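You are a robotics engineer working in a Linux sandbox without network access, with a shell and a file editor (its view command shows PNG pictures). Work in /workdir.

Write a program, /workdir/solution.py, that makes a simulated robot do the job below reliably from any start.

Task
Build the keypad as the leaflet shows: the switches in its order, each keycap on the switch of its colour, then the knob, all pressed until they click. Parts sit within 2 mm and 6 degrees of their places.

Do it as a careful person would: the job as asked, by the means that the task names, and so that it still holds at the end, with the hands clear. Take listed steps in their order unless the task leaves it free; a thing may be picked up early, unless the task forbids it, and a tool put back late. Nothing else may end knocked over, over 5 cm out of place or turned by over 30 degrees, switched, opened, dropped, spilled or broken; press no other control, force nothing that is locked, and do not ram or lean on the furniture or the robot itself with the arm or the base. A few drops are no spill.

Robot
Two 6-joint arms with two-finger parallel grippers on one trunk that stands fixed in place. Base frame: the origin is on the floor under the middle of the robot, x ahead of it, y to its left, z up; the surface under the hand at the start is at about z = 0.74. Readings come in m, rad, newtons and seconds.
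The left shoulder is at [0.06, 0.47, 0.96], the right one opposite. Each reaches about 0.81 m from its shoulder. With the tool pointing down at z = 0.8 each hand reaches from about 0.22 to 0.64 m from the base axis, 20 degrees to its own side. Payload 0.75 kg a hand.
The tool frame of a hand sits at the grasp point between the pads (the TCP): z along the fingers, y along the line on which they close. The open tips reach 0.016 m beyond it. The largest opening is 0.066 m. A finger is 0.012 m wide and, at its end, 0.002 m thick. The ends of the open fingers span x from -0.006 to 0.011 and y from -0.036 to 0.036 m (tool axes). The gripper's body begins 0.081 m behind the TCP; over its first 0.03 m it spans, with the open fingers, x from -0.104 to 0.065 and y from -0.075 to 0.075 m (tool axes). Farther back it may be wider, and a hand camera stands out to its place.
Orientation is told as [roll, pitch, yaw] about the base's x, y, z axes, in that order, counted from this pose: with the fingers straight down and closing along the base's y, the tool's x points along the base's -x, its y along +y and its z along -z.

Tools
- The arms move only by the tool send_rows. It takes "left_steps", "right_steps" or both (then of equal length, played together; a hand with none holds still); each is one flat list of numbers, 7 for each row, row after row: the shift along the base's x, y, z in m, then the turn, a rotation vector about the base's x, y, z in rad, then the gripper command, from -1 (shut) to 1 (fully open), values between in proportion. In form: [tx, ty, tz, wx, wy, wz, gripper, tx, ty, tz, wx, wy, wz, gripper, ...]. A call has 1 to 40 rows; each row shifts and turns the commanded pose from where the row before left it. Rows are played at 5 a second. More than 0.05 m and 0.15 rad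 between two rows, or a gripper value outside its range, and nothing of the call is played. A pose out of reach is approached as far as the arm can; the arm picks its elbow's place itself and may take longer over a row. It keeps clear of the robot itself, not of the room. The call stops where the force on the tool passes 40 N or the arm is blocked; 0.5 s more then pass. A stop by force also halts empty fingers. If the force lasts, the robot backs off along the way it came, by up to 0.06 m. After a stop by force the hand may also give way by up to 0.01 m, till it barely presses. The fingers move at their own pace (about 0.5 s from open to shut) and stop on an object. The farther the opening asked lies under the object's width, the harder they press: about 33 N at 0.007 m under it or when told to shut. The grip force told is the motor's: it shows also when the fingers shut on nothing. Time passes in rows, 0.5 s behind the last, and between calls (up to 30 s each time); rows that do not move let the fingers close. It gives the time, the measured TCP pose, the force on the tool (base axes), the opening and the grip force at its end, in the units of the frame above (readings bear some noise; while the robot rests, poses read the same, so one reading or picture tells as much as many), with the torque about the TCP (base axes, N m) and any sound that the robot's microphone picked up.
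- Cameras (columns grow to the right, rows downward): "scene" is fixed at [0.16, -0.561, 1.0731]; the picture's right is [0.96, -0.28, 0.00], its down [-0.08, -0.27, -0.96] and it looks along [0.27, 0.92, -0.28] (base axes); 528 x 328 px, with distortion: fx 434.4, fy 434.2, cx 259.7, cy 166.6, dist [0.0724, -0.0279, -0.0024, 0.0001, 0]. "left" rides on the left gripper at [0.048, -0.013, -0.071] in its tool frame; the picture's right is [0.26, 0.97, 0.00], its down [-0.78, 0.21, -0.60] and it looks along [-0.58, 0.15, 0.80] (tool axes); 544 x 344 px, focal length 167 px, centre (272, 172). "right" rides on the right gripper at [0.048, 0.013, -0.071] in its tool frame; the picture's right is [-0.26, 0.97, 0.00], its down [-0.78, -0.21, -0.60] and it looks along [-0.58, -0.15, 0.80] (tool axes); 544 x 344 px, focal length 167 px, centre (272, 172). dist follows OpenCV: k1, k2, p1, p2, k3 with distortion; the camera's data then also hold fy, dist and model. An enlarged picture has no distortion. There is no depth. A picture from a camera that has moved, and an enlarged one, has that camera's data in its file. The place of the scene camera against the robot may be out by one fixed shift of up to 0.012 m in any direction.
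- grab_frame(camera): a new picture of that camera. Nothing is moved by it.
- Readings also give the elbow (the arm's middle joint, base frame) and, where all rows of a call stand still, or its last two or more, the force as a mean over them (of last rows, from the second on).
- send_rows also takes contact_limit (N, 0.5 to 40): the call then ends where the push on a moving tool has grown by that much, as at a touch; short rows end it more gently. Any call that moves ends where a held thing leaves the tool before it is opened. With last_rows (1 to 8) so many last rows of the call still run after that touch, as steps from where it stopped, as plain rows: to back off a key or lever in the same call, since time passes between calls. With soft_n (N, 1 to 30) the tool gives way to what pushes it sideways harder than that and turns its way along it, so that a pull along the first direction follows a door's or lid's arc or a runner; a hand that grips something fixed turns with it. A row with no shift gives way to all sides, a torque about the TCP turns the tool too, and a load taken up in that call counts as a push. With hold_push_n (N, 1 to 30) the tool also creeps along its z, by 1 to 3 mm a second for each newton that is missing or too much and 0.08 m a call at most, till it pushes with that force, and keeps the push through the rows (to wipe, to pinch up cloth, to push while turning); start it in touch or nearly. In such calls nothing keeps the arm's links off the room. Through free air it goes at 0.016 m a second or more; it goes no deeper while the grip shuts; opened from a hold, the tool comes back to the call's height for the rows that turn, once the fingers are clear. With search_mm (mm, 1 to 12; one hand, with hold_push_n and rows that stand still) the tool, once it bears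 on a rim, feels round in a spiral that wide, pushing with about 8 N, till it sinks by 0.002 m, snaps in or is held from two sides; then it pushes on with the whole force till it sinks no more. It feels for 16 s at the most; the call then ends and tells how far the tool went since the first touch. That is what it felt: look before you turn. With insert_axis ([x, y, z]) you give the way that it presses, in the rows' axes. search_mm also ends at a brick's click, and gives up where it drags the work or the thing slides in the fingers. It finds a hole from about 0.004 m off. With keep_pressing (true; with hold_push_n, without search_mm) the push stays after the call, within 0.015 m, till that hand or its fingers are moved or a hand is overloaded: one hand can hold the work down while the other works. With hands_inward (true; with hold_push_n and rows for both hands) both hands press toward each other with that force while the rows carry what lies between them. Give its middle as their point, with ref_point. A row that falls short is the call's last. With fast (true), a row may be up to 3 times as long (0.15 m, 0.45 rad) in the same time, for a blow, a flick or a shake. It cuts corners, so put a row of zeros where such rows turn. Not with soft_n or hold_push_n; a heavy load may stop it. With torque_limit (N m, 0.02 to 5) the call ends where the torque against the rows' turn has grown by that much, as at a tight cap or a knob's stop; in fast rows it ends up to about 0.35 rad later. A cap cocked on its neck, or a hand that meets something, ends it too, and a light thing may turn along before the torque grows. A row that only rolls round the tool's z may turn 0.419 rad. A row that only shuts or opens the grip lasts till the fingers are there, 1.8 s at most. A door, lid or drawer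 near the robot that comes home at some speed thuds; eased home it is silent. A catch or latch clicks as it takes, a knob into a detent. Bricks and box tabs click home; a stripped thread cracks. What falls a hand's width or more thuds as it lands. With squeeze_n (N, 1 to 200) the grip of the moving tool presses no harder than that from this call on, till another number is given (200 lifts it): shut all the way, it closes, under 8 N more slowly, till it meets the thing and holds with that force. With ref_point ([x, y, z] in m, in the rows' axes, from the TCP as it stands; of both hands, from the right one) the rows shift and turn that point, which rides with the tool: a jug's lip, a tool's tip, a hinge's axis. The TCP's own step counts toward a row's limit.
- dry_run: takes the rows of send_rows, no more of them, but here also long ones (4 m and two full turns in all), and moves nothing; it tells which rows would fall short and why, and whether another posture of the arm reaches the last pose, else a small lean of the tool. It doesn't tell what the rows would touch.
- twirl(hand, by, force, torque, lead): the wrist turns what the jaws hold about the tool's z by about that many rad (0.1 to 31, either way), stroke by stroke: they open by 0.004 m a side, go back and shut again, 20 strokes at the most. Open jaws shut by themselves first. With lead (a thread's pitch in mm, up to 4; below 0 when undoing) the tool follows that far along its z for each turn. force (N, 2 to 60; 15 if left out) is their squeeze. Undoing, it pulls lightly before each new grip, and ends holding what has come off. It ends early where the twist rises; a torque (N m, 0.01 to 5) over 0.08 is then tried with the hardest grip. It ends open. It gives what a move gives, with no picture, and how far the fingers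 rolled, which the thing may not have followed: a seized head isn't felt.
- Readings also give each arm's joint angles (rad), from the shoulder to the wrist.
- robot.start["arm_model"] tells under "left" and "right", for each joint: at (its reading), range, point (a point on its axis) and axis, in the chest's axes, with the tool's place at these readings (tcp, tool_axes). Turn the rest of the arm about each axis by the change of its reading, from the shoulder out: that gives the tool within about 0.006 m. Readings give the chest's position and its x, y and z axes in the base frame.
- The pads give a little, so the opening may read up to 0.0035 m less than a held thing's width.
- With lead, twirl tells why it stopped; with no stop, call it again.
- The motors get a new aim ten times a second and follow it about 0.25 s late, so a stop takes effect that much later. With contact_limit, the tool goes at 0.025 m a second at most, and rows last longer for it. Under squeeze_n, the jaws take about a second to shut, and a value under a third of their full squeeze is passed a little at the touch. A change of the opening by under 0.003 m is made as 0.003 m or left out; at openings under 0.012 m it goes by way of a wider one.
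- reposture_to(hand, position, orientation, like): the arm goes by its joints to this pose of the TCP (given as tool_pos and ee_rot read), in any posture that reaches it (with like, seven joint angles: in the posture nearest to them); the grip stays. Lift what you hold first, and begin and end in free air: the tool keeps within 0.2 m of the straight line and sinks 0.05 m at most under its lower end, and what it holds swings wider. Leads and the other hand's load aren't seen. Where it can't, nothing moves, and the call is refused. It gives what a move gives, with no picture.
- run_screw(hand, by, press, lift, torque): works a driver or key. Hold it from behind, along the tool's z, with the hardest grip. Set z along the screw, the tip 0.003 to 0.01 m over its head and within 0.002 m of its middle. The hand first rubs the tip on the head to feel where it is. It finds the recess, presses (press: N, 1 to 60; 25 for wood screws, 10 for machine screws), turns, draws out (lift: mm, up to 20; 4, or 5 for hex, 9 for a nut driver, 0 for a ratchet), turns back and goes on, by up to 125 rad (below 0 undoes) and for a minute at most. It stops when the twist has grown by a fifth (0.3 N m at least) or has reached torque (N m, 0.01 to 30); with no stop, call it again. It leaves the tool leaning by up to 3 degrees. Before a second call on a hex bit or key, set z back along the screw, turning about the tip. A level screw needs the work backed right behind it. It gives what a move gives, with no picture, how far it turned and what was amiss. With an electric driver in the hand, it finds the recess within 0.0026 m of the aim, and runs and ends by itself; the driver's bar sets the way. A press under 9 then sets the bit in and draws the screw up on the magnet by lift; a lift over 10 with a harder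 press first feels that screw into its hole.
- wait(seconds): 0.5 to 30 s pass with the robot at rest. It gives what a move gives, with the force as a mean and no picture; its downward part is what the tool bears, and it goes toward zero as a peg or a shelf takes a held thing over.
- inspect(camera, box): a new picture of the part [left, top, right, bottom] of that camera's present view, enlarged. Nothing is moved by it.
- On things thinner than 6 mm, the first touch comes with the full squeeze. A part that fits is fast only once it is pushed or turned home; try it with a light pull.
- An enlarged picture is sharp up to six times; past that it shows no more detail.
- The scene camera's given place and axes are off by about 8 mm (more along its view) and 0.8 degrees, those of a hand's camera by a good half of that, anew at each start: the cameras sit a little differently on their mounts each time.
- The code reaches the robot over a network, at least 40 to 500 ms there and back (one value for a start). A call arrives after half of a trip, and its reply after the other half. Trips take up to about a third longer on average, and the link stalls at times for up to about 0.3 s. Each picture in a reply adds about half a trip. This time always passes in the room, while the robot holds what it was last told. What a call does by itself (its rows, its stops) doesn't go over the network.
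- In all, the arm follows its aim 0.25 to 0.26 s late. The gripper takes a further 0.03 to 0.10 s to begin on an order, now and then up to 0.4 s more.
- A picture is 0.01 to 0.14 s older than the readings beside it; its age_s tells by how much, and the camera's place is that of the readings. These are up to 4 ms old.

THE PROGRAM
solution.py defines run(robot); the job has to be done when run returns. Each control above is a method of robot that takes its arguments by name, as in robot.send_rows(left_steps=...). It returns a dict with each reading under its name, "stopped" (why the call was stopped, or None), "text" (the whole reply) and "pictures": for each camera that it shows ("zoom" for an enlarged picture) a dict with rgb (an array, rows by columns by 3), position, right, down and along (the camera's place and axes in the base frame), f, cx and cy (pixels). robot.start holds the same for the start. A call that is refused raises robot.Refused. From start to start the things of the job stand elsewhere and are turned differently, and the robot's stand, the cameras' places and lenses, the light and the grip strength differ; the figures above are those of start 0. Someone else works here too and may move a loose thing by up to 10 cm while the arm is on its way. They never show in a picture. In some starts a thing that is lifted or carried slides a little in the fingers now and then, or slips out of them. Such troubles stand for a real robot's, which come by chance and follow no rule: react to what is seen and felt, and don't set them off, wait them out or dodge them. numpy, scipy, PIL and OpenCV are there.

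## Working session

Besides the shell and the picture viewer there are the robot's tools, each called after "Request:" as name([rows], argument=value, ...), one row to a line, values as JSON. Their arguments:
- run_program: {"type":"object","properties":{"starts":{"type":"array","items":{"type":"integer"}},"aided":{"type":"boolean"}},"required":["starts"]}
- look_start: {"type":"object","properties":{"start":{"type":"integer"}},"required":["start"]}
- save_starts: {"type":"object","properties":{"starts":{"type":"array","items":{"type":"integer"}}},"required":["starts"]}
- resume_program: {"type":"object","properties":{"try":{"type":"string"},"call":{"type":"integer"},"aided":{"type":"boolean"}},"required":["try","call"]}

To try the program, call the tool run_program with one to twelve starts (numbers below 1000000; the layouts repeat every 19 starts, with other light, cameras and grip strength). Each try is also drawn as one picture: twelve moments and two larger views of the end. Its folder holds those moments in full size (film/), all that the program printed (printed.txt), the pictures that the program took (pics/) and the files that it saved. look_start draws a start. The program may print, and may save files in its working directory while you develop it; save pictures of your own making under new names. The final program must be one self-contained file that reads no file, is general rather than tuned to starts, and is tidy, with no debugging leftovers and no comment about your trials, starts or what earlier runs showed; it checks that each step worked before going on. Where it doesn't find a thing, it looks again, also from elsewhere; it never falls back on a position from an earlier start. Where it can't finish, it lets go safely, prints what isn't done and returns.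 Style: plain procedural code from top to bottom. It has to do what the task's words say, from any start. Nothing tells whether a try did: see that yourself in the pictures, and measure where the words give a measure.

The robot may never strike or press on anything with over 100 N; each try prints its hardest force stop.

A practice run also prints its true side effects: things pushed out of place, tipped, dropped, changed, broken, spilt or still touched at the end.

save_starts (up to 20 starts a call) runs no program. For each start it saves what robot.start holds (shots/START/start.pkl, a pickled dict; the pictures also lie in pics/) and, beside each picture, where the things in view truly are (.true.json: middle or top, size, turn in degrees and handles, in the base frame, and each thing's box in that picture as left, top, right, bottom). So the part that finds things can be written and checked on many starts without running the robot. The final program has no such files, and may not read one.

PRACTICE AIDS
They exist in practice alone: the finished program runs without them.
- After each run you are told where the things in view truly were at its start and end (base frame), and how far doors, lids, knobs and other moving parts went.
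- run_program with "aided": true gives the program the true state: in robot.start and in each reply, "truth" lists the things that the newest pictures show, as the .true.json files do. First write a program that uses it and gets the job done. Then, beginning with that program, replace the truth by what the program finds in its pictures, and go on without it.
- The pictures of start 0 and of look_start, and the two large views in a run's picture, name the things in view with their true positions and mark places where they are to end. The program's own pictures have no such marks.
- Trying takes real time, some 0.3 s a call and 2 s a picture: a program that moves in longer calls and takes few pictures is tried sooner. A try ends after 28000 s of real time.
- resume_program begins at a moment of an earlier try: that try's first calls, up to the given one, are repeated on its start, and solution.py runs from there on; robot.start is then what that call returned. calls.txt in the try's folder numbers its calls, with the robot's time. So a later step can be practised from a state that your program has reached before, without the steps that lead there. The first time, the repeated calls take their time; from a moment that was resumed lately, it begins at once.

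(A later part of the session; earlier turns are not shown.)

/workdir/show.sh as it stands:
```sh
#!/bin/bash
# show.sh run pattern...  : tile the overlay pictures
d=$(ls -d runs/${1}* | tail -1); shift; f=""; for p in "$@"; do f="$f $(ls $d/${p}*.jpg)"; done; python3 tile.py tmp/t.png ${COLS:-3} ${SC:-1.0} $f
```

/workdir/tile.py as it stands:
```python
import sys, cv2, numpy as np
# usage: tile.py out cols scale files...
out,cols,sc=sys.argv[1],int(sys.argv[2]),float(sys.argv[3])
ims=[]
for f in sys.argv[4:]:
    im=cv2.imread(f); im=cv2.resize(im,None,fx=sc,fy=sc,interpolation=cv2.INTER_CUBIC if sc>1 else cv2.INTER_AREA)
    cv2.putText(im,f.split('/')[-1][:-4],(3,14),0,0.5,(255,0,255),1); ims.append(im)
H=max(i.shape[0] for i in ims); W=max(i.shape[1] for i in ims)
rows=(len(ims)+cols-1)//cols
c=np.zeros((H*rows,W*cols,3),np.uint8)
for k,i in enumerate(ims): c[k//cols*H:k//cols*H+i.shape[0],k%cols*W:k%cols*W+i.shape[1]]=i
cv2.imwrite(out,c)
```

```bash
cd /workdir && d=$(ls -d runs/* | tail -1); grep -vE '^     ' $d/dev.txt | cut -c1-150; grep '!!' $d/dev.txt | cut -c1-250
```

```text
calibrate left 1.0 [-3.26 -4.68  3.6  -0.01 -0.01  0.  ]
  run-in miss [-2.82  0.32 -0.79 -0.05  0.1  -0.11]
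  sight switch 0.9 vs guess [ 1.64 -3.99  0.28 -0.55 -0.45 -1.11] tilt [0. 0. 0.] 0.0
  run-in miss [-0.17 -0.37 -0.46  0.04 -0.09  0.31]
  sight switch 0.87 vs guess [-0.42  0.62  0.38 -0.31 -0.27 -0.41] tilt [ 0.6  0.4 -0. ] -0.1
  creep 0.009 [ 0.07  0.66 -0.54] [0.29 0.03 0.83] [-6.2 -0.2  0.7]
  creep 0.004 [-0.39  0.68 -0.54] [0.35 0.18 0.83] [-4.4  1.7  2. ]
  creep 0.0015 [-0.22 -0.23  0.66] [0.35 0.18 0.83] [-5.2  1.8  2.8]
  creep 0 [ 0.64 -0.38  0.16] [0.24 0.13 0.77] [-4.6  1.4  2.7]
before grip [-0.14  0.72 -1.97 -0.27 -0.03 -0.77]
  held switch 0.86 [ 0.04  0.17 -2.08 -0.12 -0.11  0.06] width 0.0144
  run-in miss [-4.78  2.42 -8.95  1.97  1.03 -0.63]
  sight case 0.76 vs guess [-1.91 -3.24  0.53 -0.31  0.57 -0.99] tilt [ 0.9  0.7 -0. ] -0.5
  run-in miss [ 0.29 -0.4   0.08 -0.25 -0.27  0.26]
  creep 0.011 [ 0.06 -1.28  0.08] [-0.24 -0.15  0.15] [-4.1  4.4  1.3]
  creep 0.007 [ 0.53  0.33 -0.21] [-0.37 -0.26  0.26] [-4.3  3.   1.7]
  sight case 0.69 vs guess [0.28 0.44 0.35 0.02 0.01 0.  ] tilt [ 1.2  0.1 -0. ] -0.8
  creep 0.004 [ 1.24 -0.59  1.94] [-0.63 -0.48  0.26] [-1.6  0.5  1.9]
  creep 0.002 [ 1.27  0.59 -0.26] [-0.64 -0.54  0.26] [-2.   1.   2.6]
  creep 0 [2.22 0.23 1.85] [-0.83 -0.81  0.27] [ 0.5 -1.2  2.2]
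  down [-1.08 -1.84  4.85 -0.88  0.76  0.27] [ 0.2 -0.6  1.8] False
  down [-0.67 -1.45  3.44 -0.7   0.65  0.27] [-1.7 -0.1  1.6] False
  down [-0.3  -1.08  1.34 -0.59  0.65  0.26] [-1.9  0.7  2.1] False
  down [-0.06 -1.46  0.34 -0.59  0.65  0.26] [-1.1  0.4  1.3] False
  down [ 0.55 -1.19 -1.47 -0.53  0.53  0.26] [-3.8  3.2  4.4] False
  down [ 0.63 -1.15 -3.76 -0.42  0.59  0.38] [-3.9  1.9  2.2] False
  down [ 0.55 -1.35 -5.06 -0.42  0.59  0.26] [-3.9  2.2  2.1] False
  down [ 0.35 -1.58 -5.86 -0.42  0.65  0.38] [-4.2  2.7  3.3] False
  down [-0.27 -1.87 -6.75 -0.54  0.76  0.38] [-5.   2.1  4.5] False
  pressed False [-0.9 -1.3 29.5] cmd 23.9
  end [-0.27 -1.84 -6.77 -0.18  0.48 -0.03]
  sight case 0.28 vs guess [-0.07  2.02  3.23  1.07  0.35 -0.21] tilt [ 1.2  0.1 -0. ] -1.2
  CHECK 0.18 [ 0.13  2.33  1.1  -0.28  0.01  0.01]
  run-in miss [ 4.4  -5.53 11.32 -0.88 -1.3  -0.35]
  sight switch 0.18 vs guess [ 4.91 -3.65 -1.58 -0.02 -0.03 -0.12] tilt [ 1.2  0.1 -0. ] -1.2
  run-in miss [-2.04 -1.11  7.87 -0.08 -0.17 -0.08]
  sight switch 0.14 vs guess [-2.26  0.84 -0.13  0.01 -0.03 -0.12] tilt [ 1.2  0.1 -0. ] -1.2
  creep 0.009 [ 7.51 -2.97 13.95] [-1.41 -1.42 -0.29] [-0.7 -0.1  3.7]
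  creep 0.004 [12.17 -3.33 17.68] [-3.1  -3.37 -0.78] [-5.5  3.9 28.6]
  creep 0.0015 [12.57 -3.61 18.62] [-3.54 -3.73 -0.87] [-0.6  0.  -0.4]
  creep 0 [12.01 -4.84 14.57] [-5.04 -5.28 -1.26] [-3.4 -0.6 18.7]
before grip [ 12.22   8.66 -15.87   5.7   -4.56   1.26]
  run-in miss [-1.09 -1.92 -2.92  0.33 -0.09 -0.21]
  sight case 0.15 vs guess [ 7.38 -2.3  -5.55  0.23  0.29 -0.11] tilt [ 1.2  0.1 -0. ] -1.2
  run-in miss [ 0.61  1.22 -0.71  0.18  0.21  0.2 ]
  creep 0.011 [-0.52  0.2   1.29] [0.17 0.09 0.2 ] [-4.1  4.5  1.2]
  creep 0.007 [-0.27  0.17 -0.51] [0.18 0.21 0.2 ] [-5.4  4.4  2.1]
  sight case 0.09 vs guess [ 0.61  0.28 -0.92 -0.   -0.    0.01] tilt [ 1.2  0.1 -0. ] -1.2
  creep 0.004 [ 1.03 -0.66  0.59] [0.18 0.21 0.2 ] [-5.5  4.2  1.8]
  creep 0.002 [ 1.98 -0.1   1.4 ] [-0.07 -0.06  0.2 ] [-2.4  2.3  1.8]
  creep 0 [ 3.78 -0.32  2.43] [-0.52 -0.54  0.2 ] [ 0.9 -2.   2.5]
  down [-2.67 -3.11  6.53 -0.58  0.47  0.2 ] [ 0.  -1.2  2.3] False
  down [-1.58 -3.2   3.85 -0.35  0.35  0.2 ] [-0.8 -1.3  1.1] False
  down [-1.59 -3.1   2.65 -0.35  0.35  0.2 ] [-1.   0.   2.9] False
  down [-0.95 -2.81 -0.24 -0.29  0.24  0.2 ] [-1.   0.   2.3] False
  down [-0.91 -3.21 -1.24 -0.29  0.24  0.2 ] [-1.9  0.2  0.9] False
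  down [-0.5  -3.38 -3.34 -0.29  0.24  0.2 ] [-1.2  0.8  1.1] False
  down [-0.49 -3.48 -4.64 -0.29  0.24  0.2 ] [-1.1  0.6  1.2] False
  down [ 0.7  -3.61 -7.02 -0.18  0.12  0.2 ] [-1.4  2.1  2. ] False
  down [ 0.52 -3.83 -7.82 -0.18  0.12  0.2 ] [-1.8  2.1  1.9] False
  pressed False [-0.4 -0.3 20.5] cmd 40.0
  end [  7.78   0.29 -22.56   1.08  -0.85   0.31]
  sight case 0.14 vs guess [ 1.52  1.82  4.06  0.31 -0.4   0.25] tilt [ 1.2  0.1 -0. ] -1.2
  CHECK 0.1 [ 2.65 -1.72  0.53  0.17 -0.03 -0.51]
  run-in miss [ 0.75 -5.75  6.82 -0.81 -0.83 -0.1 ]
  sight cap 0.78 vs guess [ 0.87 -2.47 -3.18 -0.22 -0.32 -1.36] tilt [ 1.2  0.1 -0. ] -1.2
  run-in miss [-4.43  3.01 -2.1   0.28  0.49  0.05]
  sight cap 0.79 vs guess [-0.88 -0.17  0.78 -0.26 -0.11  0.12] tilt [ 1.4  0.4 -0. ] 2.0
  creep 0.009 [ 0.75  0.38 -0.75] [ 0.41  0.38 -0.02] [-4.9  3.1  1.1]
  creep 0.004 [-0.13 -0.95  1.35] [ 0.53  0.48 -0.02] [-4.7  2.4  1.5]
  creep 0.0015 [-0.71 -0.24 -1.15] [ 0.55  0.65 -0.08] [-5.9  2.6  1.7]
  creep 0 [0.68 0.02 0.15] [ 0.53  0.54 -0.13] [-5.7  4.   2.6]
before grip [ 0.27  0.59 -2.16 -0.59  0.48  0.13]
  held cap 0.77 [ 0.43  0.28 -2.05 -0.58  0.57  0.37] width 0.0168
  held cap 0.73 [ 0.74  0.31 -2.37 -0.75 -0.03  0.18] width 0.0168
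  run-in miss [ 2.01 -1.01  1.73 -0.35 -0.72  0.27]
  held cap 0.78 [ 0.71  0.29 -2.3  -0.84 -0.14  0.17] width 0.0168
  sight case 0.13 vs guess [ 3.89  5.51  4.49 -0.57 -0.59 -0.22] tilt [ 1.6  0.6 -0. ] 1.3
  run-in miss [ 0.06  0.67 -0.23  0.26  0.34  0.2 ]
  creep 0.011 [ 0.15 -0.18  0.27] [0.26 0.34 0.2 ] [-5.2  3.7  1.7]
  creep 0.007 [0.15 0.09 1.38] [0.15 0.36 0.14] [-3.9  3.2  1.9]
  sight case 0.13 vs guess [-0.03 -0.03  0.97  0.01 -0.   -0.01] tilt [ 1.6  0.6 -0. ] 1.3
  creep 0.004 [ 0.72 -0.34 -0.01] [0.   0.02 0.14] [-3.4  2.4  0.8]
  creep 0.002 [0.79 0.34 0.59] [-0.   -0.03  0.14] [-3.5  2.3  1.2]
  creep 0 [ 1.82 -0.08  0.4 ] [-0.2  -0.36  0.15] [-1.   0.3  2.1]
  down [-0.75 -1.01  4.19 -0.15  0.06  0.09] [-2.3  0.9  1.7] False
  down [-0.02 -1.15  2.08 -0.15 -0.    0.09] [-2.5  2.3  1.3] False
  down [ 0.01 -1.75  1.49 -0.15  0.06  0.09] [-2.4  1.   1.9] False
  down [ 0.84 -1.32 -1.12  0.02 -0.12  0.09] [-4.2  3.   2. ] False
  down [ 0.52 -1.57 -2.51 -0.03 -0.    0.09] [-2.9  2.3  1.9] False
  down [ 0.77 -1.63 -4.32  0.02 -0.12  0.09] [-3.9  1.9  1.5] False
  down [ 1.23 -1.86 -6.72  0.14 -0.23  0.08] [-3.8  2.3  1.4] False
  down [ 1.53 -2.27 -7.52  0.02 -0.12  0.09] [-4.2  2.7  0.8] False
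  down [ 1.86 -2.64 -8.72  0.02 -0.12  0.09] [-5.2  4.   1.6] False
  pressed False [-1.  -2.1 26.5] cmd 39.7
  end [  6.21   0.74 -21.85   1.29  -1.04  -0.2 ]
  held cap 0.77 [ 0.74  0.3  -2.36 -1.03  0.53  0.27] width 0.0168
  sight case 0.28 vs guess [ 2.03  0.8  -5.24  4.22  1.59  0.61] tilt [ 1.6  0.6 -0. ] 1.3
  CHECK 0.41 [-1.75 -1.72 -1.02  2.28  2.12  0.94]
  run-in miss [ 2.12 -4.12 10.16 -1.41  0.03  0.22]
  sight cap 0.73 vs guess [ 3.46  1.04 -1.72  0.22 -0.4  -0.93] tilt [ 1.6  0.6 -0. ] 1.3
  run-in miss [-2.5  -0.56 -0.43  0.16  0.39 -0.19]
  sight cap 0.69 vs guess [-0.49 -0.55  0.36 -0.18  0.01 -0.12] tilt [ 1.4  1.  -0. ] 3.2
  creep 0.009 [0.51 0.18 1.2 ] [ 0.27  0.27 -0.13] [-3.5 -0.7  2.7]
  creep 0.004 [0.81 0.17 0.  ] [ 0.21  0.38 -0.07] [-3.6 -0.3  2.4]
  creep 0.0015 [1.14 0.17 0.59] [ 0.22  0.12 -0.08] [-2.8  0.2  1.6]
  creep 0 [ 0.97 -0.17  0.89] [ 0.22  0.12 -0.08] [-4.   1.1 13.2]
before grip [-0.64  0.73 -2.9  -0.25 -0.01  0.08]
  held cap 0.82 [-1.1   0.11 -1.92 -0.19 -0.4   0.55] width 0.0168
  held cap 0.82 [-0.96  0.1  -2.   -0.28 -0.78  0.59] width 0.0168
  run-in miss [ 1.27  0.14 -6.63  1.1  -1.34 -0.71]
  held cap 0.84 [-0.96  0.14 -1.95 -0.29 -0.74  0.46] width 0.0168
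  sight case 0.16 vs guess [ 4.28  6.26  1.93 -0.33 -0.46  0.28] tilt [ 1.6  0.9 -0. ] 2.8
  run-in miss [-0.92 -0.1   0.19 -0.13  0.3   0.15]
  creep 0.011 [ 0.31 -0.01 -1.01] [-0.02  0.29  0.15] [-4.7  4.4  1.5]
  creep 0.007 [ 0.01 -0.11  1.39] [-0.14  0.19  0.15] [-4.5  3.6  2.1]
  sight case 0.16 vs guess [-0.79  0.44 -0.34 -0.    0.02 -0.01] tilt [ 1.6  0.9 -0. ] 2.8
  creep 0.004 [-0.49 -0.58 -0.21] [-0.02  0.29  0.15] [-5.1  3.8  1.8]
  creep 0.002 [-0.12  0.03 -1.31] [-0.02  0.29  0.09] [-4.1  3.5  2.1]
  creep 0 [-0.16 -0.35  0.89] [-0.14  0.25  0.15] [-5.5  4.3  1.6]
  down [ 0.45 -0.71  4.29  0.18  0.05  0.04] [-5.2  4.1  2.3] False
  down [ 0.25 -0.69  2.59  0.29  0.05  0.04] [-5.4  3.9  1.4] False
  down [ 0.26 -0.89  1.49  0.29  0.05  0.04] [-5.3  3.8  1.6] False
  down [ 0.1  -1.31 -0.01  0.29  0.05  0.04] [-4.8  3.   1.2] False
  down [ 0.44 -2.2  -1.1   0.24  0.16  0.04] [-3.4  3.3  1.5] False
  down [ 0.59 -2.27 -2.91  0.29  0.05  0.04] [-4.4  3.7  1.2] False
  down [ 0.42 -2.69 -4.51  0.29  0.05  0.04] [-3.5  3.7  1.8] False
  down [ 0.55 -3.41 -5.5   0.18  0.16  0.04] [-3.5  3.4  1.5] False
  down [ 1.34 -4.02 -7.81  0.29  0.04  0.09] [-4.6  3.7  2. ] False
  pressed False [-2.  -0.1 26.5] cmd 38.0
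  end [  5.46  -0.61 -19.98   1.43  -0.82   0.07]
  held cap 0.84 [-0.93  0.23 -1.94 -0.44  0.4   0.28] width 0.0168
  sight case 0.31 vs guess [  2.23   2.67 -12.56  -0.32   0.43  -0.8 ] tilt [ 1.6  0.9 -0. ] 2.8
  CHECK 0.41 [-1.27 -2.61 -3.12  2.19  2.75  0.15]
  run-in miss [-1.95 -2.4   0.67 -0.58  1.12 -0.08]
  sight knob 0.9 vs guess [ 0.5  -2.47  2.41 -0.27  0.27 -0.  ] tilt [ 1.6  0.9 -0. ] 2.8
  run-in miss [-0.58  0.38  0.91 -0.2  -0.22 -0.22]
  sight knob 0.89 vs guess [-0.2  -0.04  0.15 -0.06  0.05  0.  ] tilt [ 1.9  0.7 -0. ] 0.3
  creep 0.009 [ 0.73 -0.75  0.86] [-0.19 -0.3  -0.28] [-5.2  2.6  1.5]
  creep 0.004 [-0.96  1.02 -0.54] [-0.09 -0.24 -0.22] [-5.8  3.8  1.6]
  creep 0.0015 [-0.11  0.42  0.16] [-0.19 -0.3  -0.22] [-5.4  2.6  2.2]
  creep 0 [ 0.23  0.22 -0.74] [-0.09 -0.24 -0.22] [-6.2  4.1  2.4]
before grip [-0.31  0.14 -5.26  0.2   0.16  0.22]
  held knob 0.79 [-0.46  0.17 -5.11  0.19  0.1  -0.  ] width 0.021
  held knob 0.83 [-0.49  0.2  -5.07  0.26  0.11 -0.  ] width 0.021
  run-in miss [ 0.45  1.16  0.61  0.83 -1.42 -0.22]
  held knob 0.89 [-0.43  0.22 -5.25  0.56  0.28  0.  ] width 0.021
  sight case 0.29 vs guess [ 0.14  4.83  4.75 -0.13 -0.24  0.07] tilt [ 1.9  0.6 -0. ] 0.1
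  run-in miss [ 0.7  -1.07  0.99 -0.31 -0.12  0.32]
  creep 0.011 [ 0.82 -0.86  0.79] [-0.31 -0.12  0.32] [-3.7  3.4  1.9]
  creep 0.007 [ 0.86 -0.34  1.01] [-0.55 -0.27  0.32] [-1.6  1.4  1.8]
  sight case 0.27 vs guess [ 1.29 -0.19  1.21 -0.    0.    0.02] tilt [ 1.9  0.6 -0. ] 0.1
  creep 0.004 [0.74 0.63 1.41] [-0.62 -0.38  0.32] [-1.2  0.2  1.4]
  creep 0.002 [ 0.77  0.47 -0.29] [-0.62 -0.38  0.32] [-0.3 -0.4  1.2]
  creep 0 [ 0.67 -0.06  0.62] [-0.74 -0.49  0.32] [0.1 0.5 2.1]
  down [-0.58 -0.58  9.92 -0.55  0.69  0.32] [-0.1  0.1  2.1] False
  down [ 0.45 -0.13  7.21 -0.38  0.52  0.32] [-2.3  1.9  1. ] False
  down [ 1.4   0.43  4.39 -0.15  0.29  0.32] [-3.2  3.3  1.2] False
  down [ 1.2  -0.12  3.7  -0.26  0.41  0.32] [-4.2  3.2  1.3] False
  down [ 2.21 -0.3   1.29 -0.15  0.18  0.32] [-4.8  4.8  1.6] False
  down [ 2.31 -0.29 -0.21 -0.15  0.18  0.32] [-3.4  4.4  0.7] False
  down [ 2.79 -1.03 -1.92 -0.09  0.12  0.32] [-5.5  5.2  1.4] False
  down [ 2.09 -1.71 -2.91 -0.15  0.29  0.32] [-3.8  3.   1.1] False
  down [ 2.95 -1.7  -5.82 -0.03  0.12  0.32] [-5.5  6.1  1.5] False
  pressed False [-1.3  0.4 25.4] cmd 38.0
  end [  6.16   0.77 -20.19   0.83  -0.91   0.31]
  held knob 0.82 [-0.77  0.19 -4.04 -0.21  2.1   0.01] width 0.021
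  sight case 0.31 vs guess [ 2.1   0.4  -0.52  0.82  0.06 -0.5 ] tilt [ 1.9  0.6 -0. ] 0.1
  CHECK 0.31 [-0.28 -2.54 -0.43 -1.2  -0.15  0.  ]
      sweep<rise l t18.8 at [440.9 291.4 799.5] lag [-6.7   2.83 -9.    1.42  0.89 -0.29] F [ 2.8 -0.5  0.1] w 0.0 !! ['stopped in row 9 (left hand): the held thing left the tool; the commanded pose is now the measured one']
      set_opening<place l t47.2 at [403.5 164.2 755.3] lag [-3.73 -1.86  5.    1.12  0.04 -0.59] F [-4.5   2.44  9.54] w 8.1 !! ['stopped in row 1 (left hand): the force on the tool passed its limit at 40 N (the readings are from after the stop); the
      creep<creep_to l t57.6 at [333.5 219.6 770.8] lag [ 1.51 -9.32 24.   -1.3  -1.56 -0.54] F [-0.7 -0.1  3.7] w 9.3 !! ['stopped in row 5 (left hand): the force on the tool passed its limit at 40 N (the readings are from after the stop); the comma
      creep<creep_to l t60.8 at [339.5 215.9 767.9] lag [ 13.86 -21.65  36.31  -2.13  -2.32  -0.54] F [-0.6  0.  -0.4] w 8.7 !! ['stopped in row 3 (left hand): the force on the tool passed its limit at 51 N (the readings are from after the stop); the
```

```bash
cd /workdir && head -32 runs/018_start0/dev.txt | grep -E '^      ' | cut -c1-170; ./show.sh 018 003 004 005_case1 007 009 01[5-9]; ls runs/018_start0 | head -70 | tr '\n' ' '
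```

```text
      sweep<run r t3.8 at [ 249.3 -297.2 1058.9] lag [ 0.36  5.    8.98  0.61 -0.11 -0.32] F [2.6 3.4 2.1] w 66.0
      sweep<run l t6.1 at [417.9 301.6 830.4] lag [ 1.22  1.91  5.49  0.47 -0.67  0.04] F [1.1 0.5 2.7] w 39.9
      sweep<run_in l t8.3 at [420.2 288.9 790.8] lag [-6.68  1.01  2.38  0.76 -0.05 -0.32] F [-4.4  0.8  1.5] w 29.1
      sweep<run_in l t10.1 at [433.8 288.2 762.1] lag [-6.62  0.43  2.2   0.79 -0.14 -0.01] F [-4.4  1.3  1. ] w 29.1
      creep<creep_to l t11.5 at [436.1 290.7 755.1] lag [-6.35  0.95  1.56  0.73 -0.29  0.11] F [-6.2 -0.2  0.7] w 29.1
      creep<creep_to l t12.7 at [437.4 291.5 750.1] lag [-6.41  1.73  1.02  0.79 -0.14  0.11] F [-4.4  1.7  2. ] w 29.1
      creep<creep_to l t13.7 at [438.  290.9 748.8] lag [-6.7   1.62  1.68  0.79 -0.14  0.11] F [-5.2  1.8  2.8] w 29.1
      creep<creep_to l t14.7 at [439.2 290.5 746.8] lag [-6.29  1.    1.85  0.68 -0.19  0.05] F [-4.6  1.4  2.7] w 29.1
      set_opening<pick l t15.9 at [440.4 290.  746.8] lag [-5.12  0.45  1.86  0.51 -0.08 -0.01] F [-5.31  1.6   1.79] w 14.4
      sweep<rise l t18.8 at [440.9 291.4 799.5] lag [-6.7   2.83 -9.    1.42  0.89 -0.29] F [ 2.8 -0.5  0.1] w 0.0 !! ['stopped in row 9 (left hand): the held thing left 
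      sweep<run_in l t22.2 at [387.3 169.4 784.6] lag [-3.05  1.87  0.11  1.56  0.21 -0.41] F [-3.9  4.   1.3] w 0.0
      sweep<run_in l t24.1 at [395.9 163.7 781.7] lag [-2.62  1.52  0.34  1.33 -0.08 -0.18] F [-4.1  4.1  1.9] w 0.0
      creep<creep_to l t25.3 at [396.6 163.2 776.7] lag [-3.43  0.53  0.42  1.34  0.03 -0.3 ] F [-4.1  4.4  1.3] w 0.0
001_fingers.jpg 002_switch.jpg 003_switch.jpg 004_held.jpg 005_case.jpg 005_case1.jpg 006_case.jpg 006_case1.jpg 007_case.jpg 007_case1.jpg 008_check.jpg 009_switch.jpg 010_switch.jpg 011_case.jpg 011_case1.jpg 012_case.jpg 012_case1.jpg 013_case.jpg 013_case1.jpg 014_check.jpg 015_cap.jpg 016_cap.jpg 017_held.jpg 018_held.jpg 019_held.jpg 020_case.jpg 020_case1.jpg 021_case.jpg 021_case1.jpg 022_held.jpg 023_case.jpg 023_case1.jpg 024_check.jpg 025_cap.jpg 026_cap.jpg 027_held.jpg 028_held.jpg 029_held.jpg 030_case.jpg 030_case1.jpg 031_case.jpg 031_case1.jpg 032_held.jpg 033_case.jpg 033_case1.jpg 034_check.jpg 035_knob.jpg 036_knob.jpg 037_held.jpg 038_held.jpg 039_held.jpg 040_case.jpg 040_case1.jpg 041_case.jpg 041_case1.jpg 042_held.jpg 043_case.jpg 043_case1.jpg 044_check.jpg calls.txt dev.txt film film.png fits.pkl pics printed.txt solution.py state.pkl 
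```

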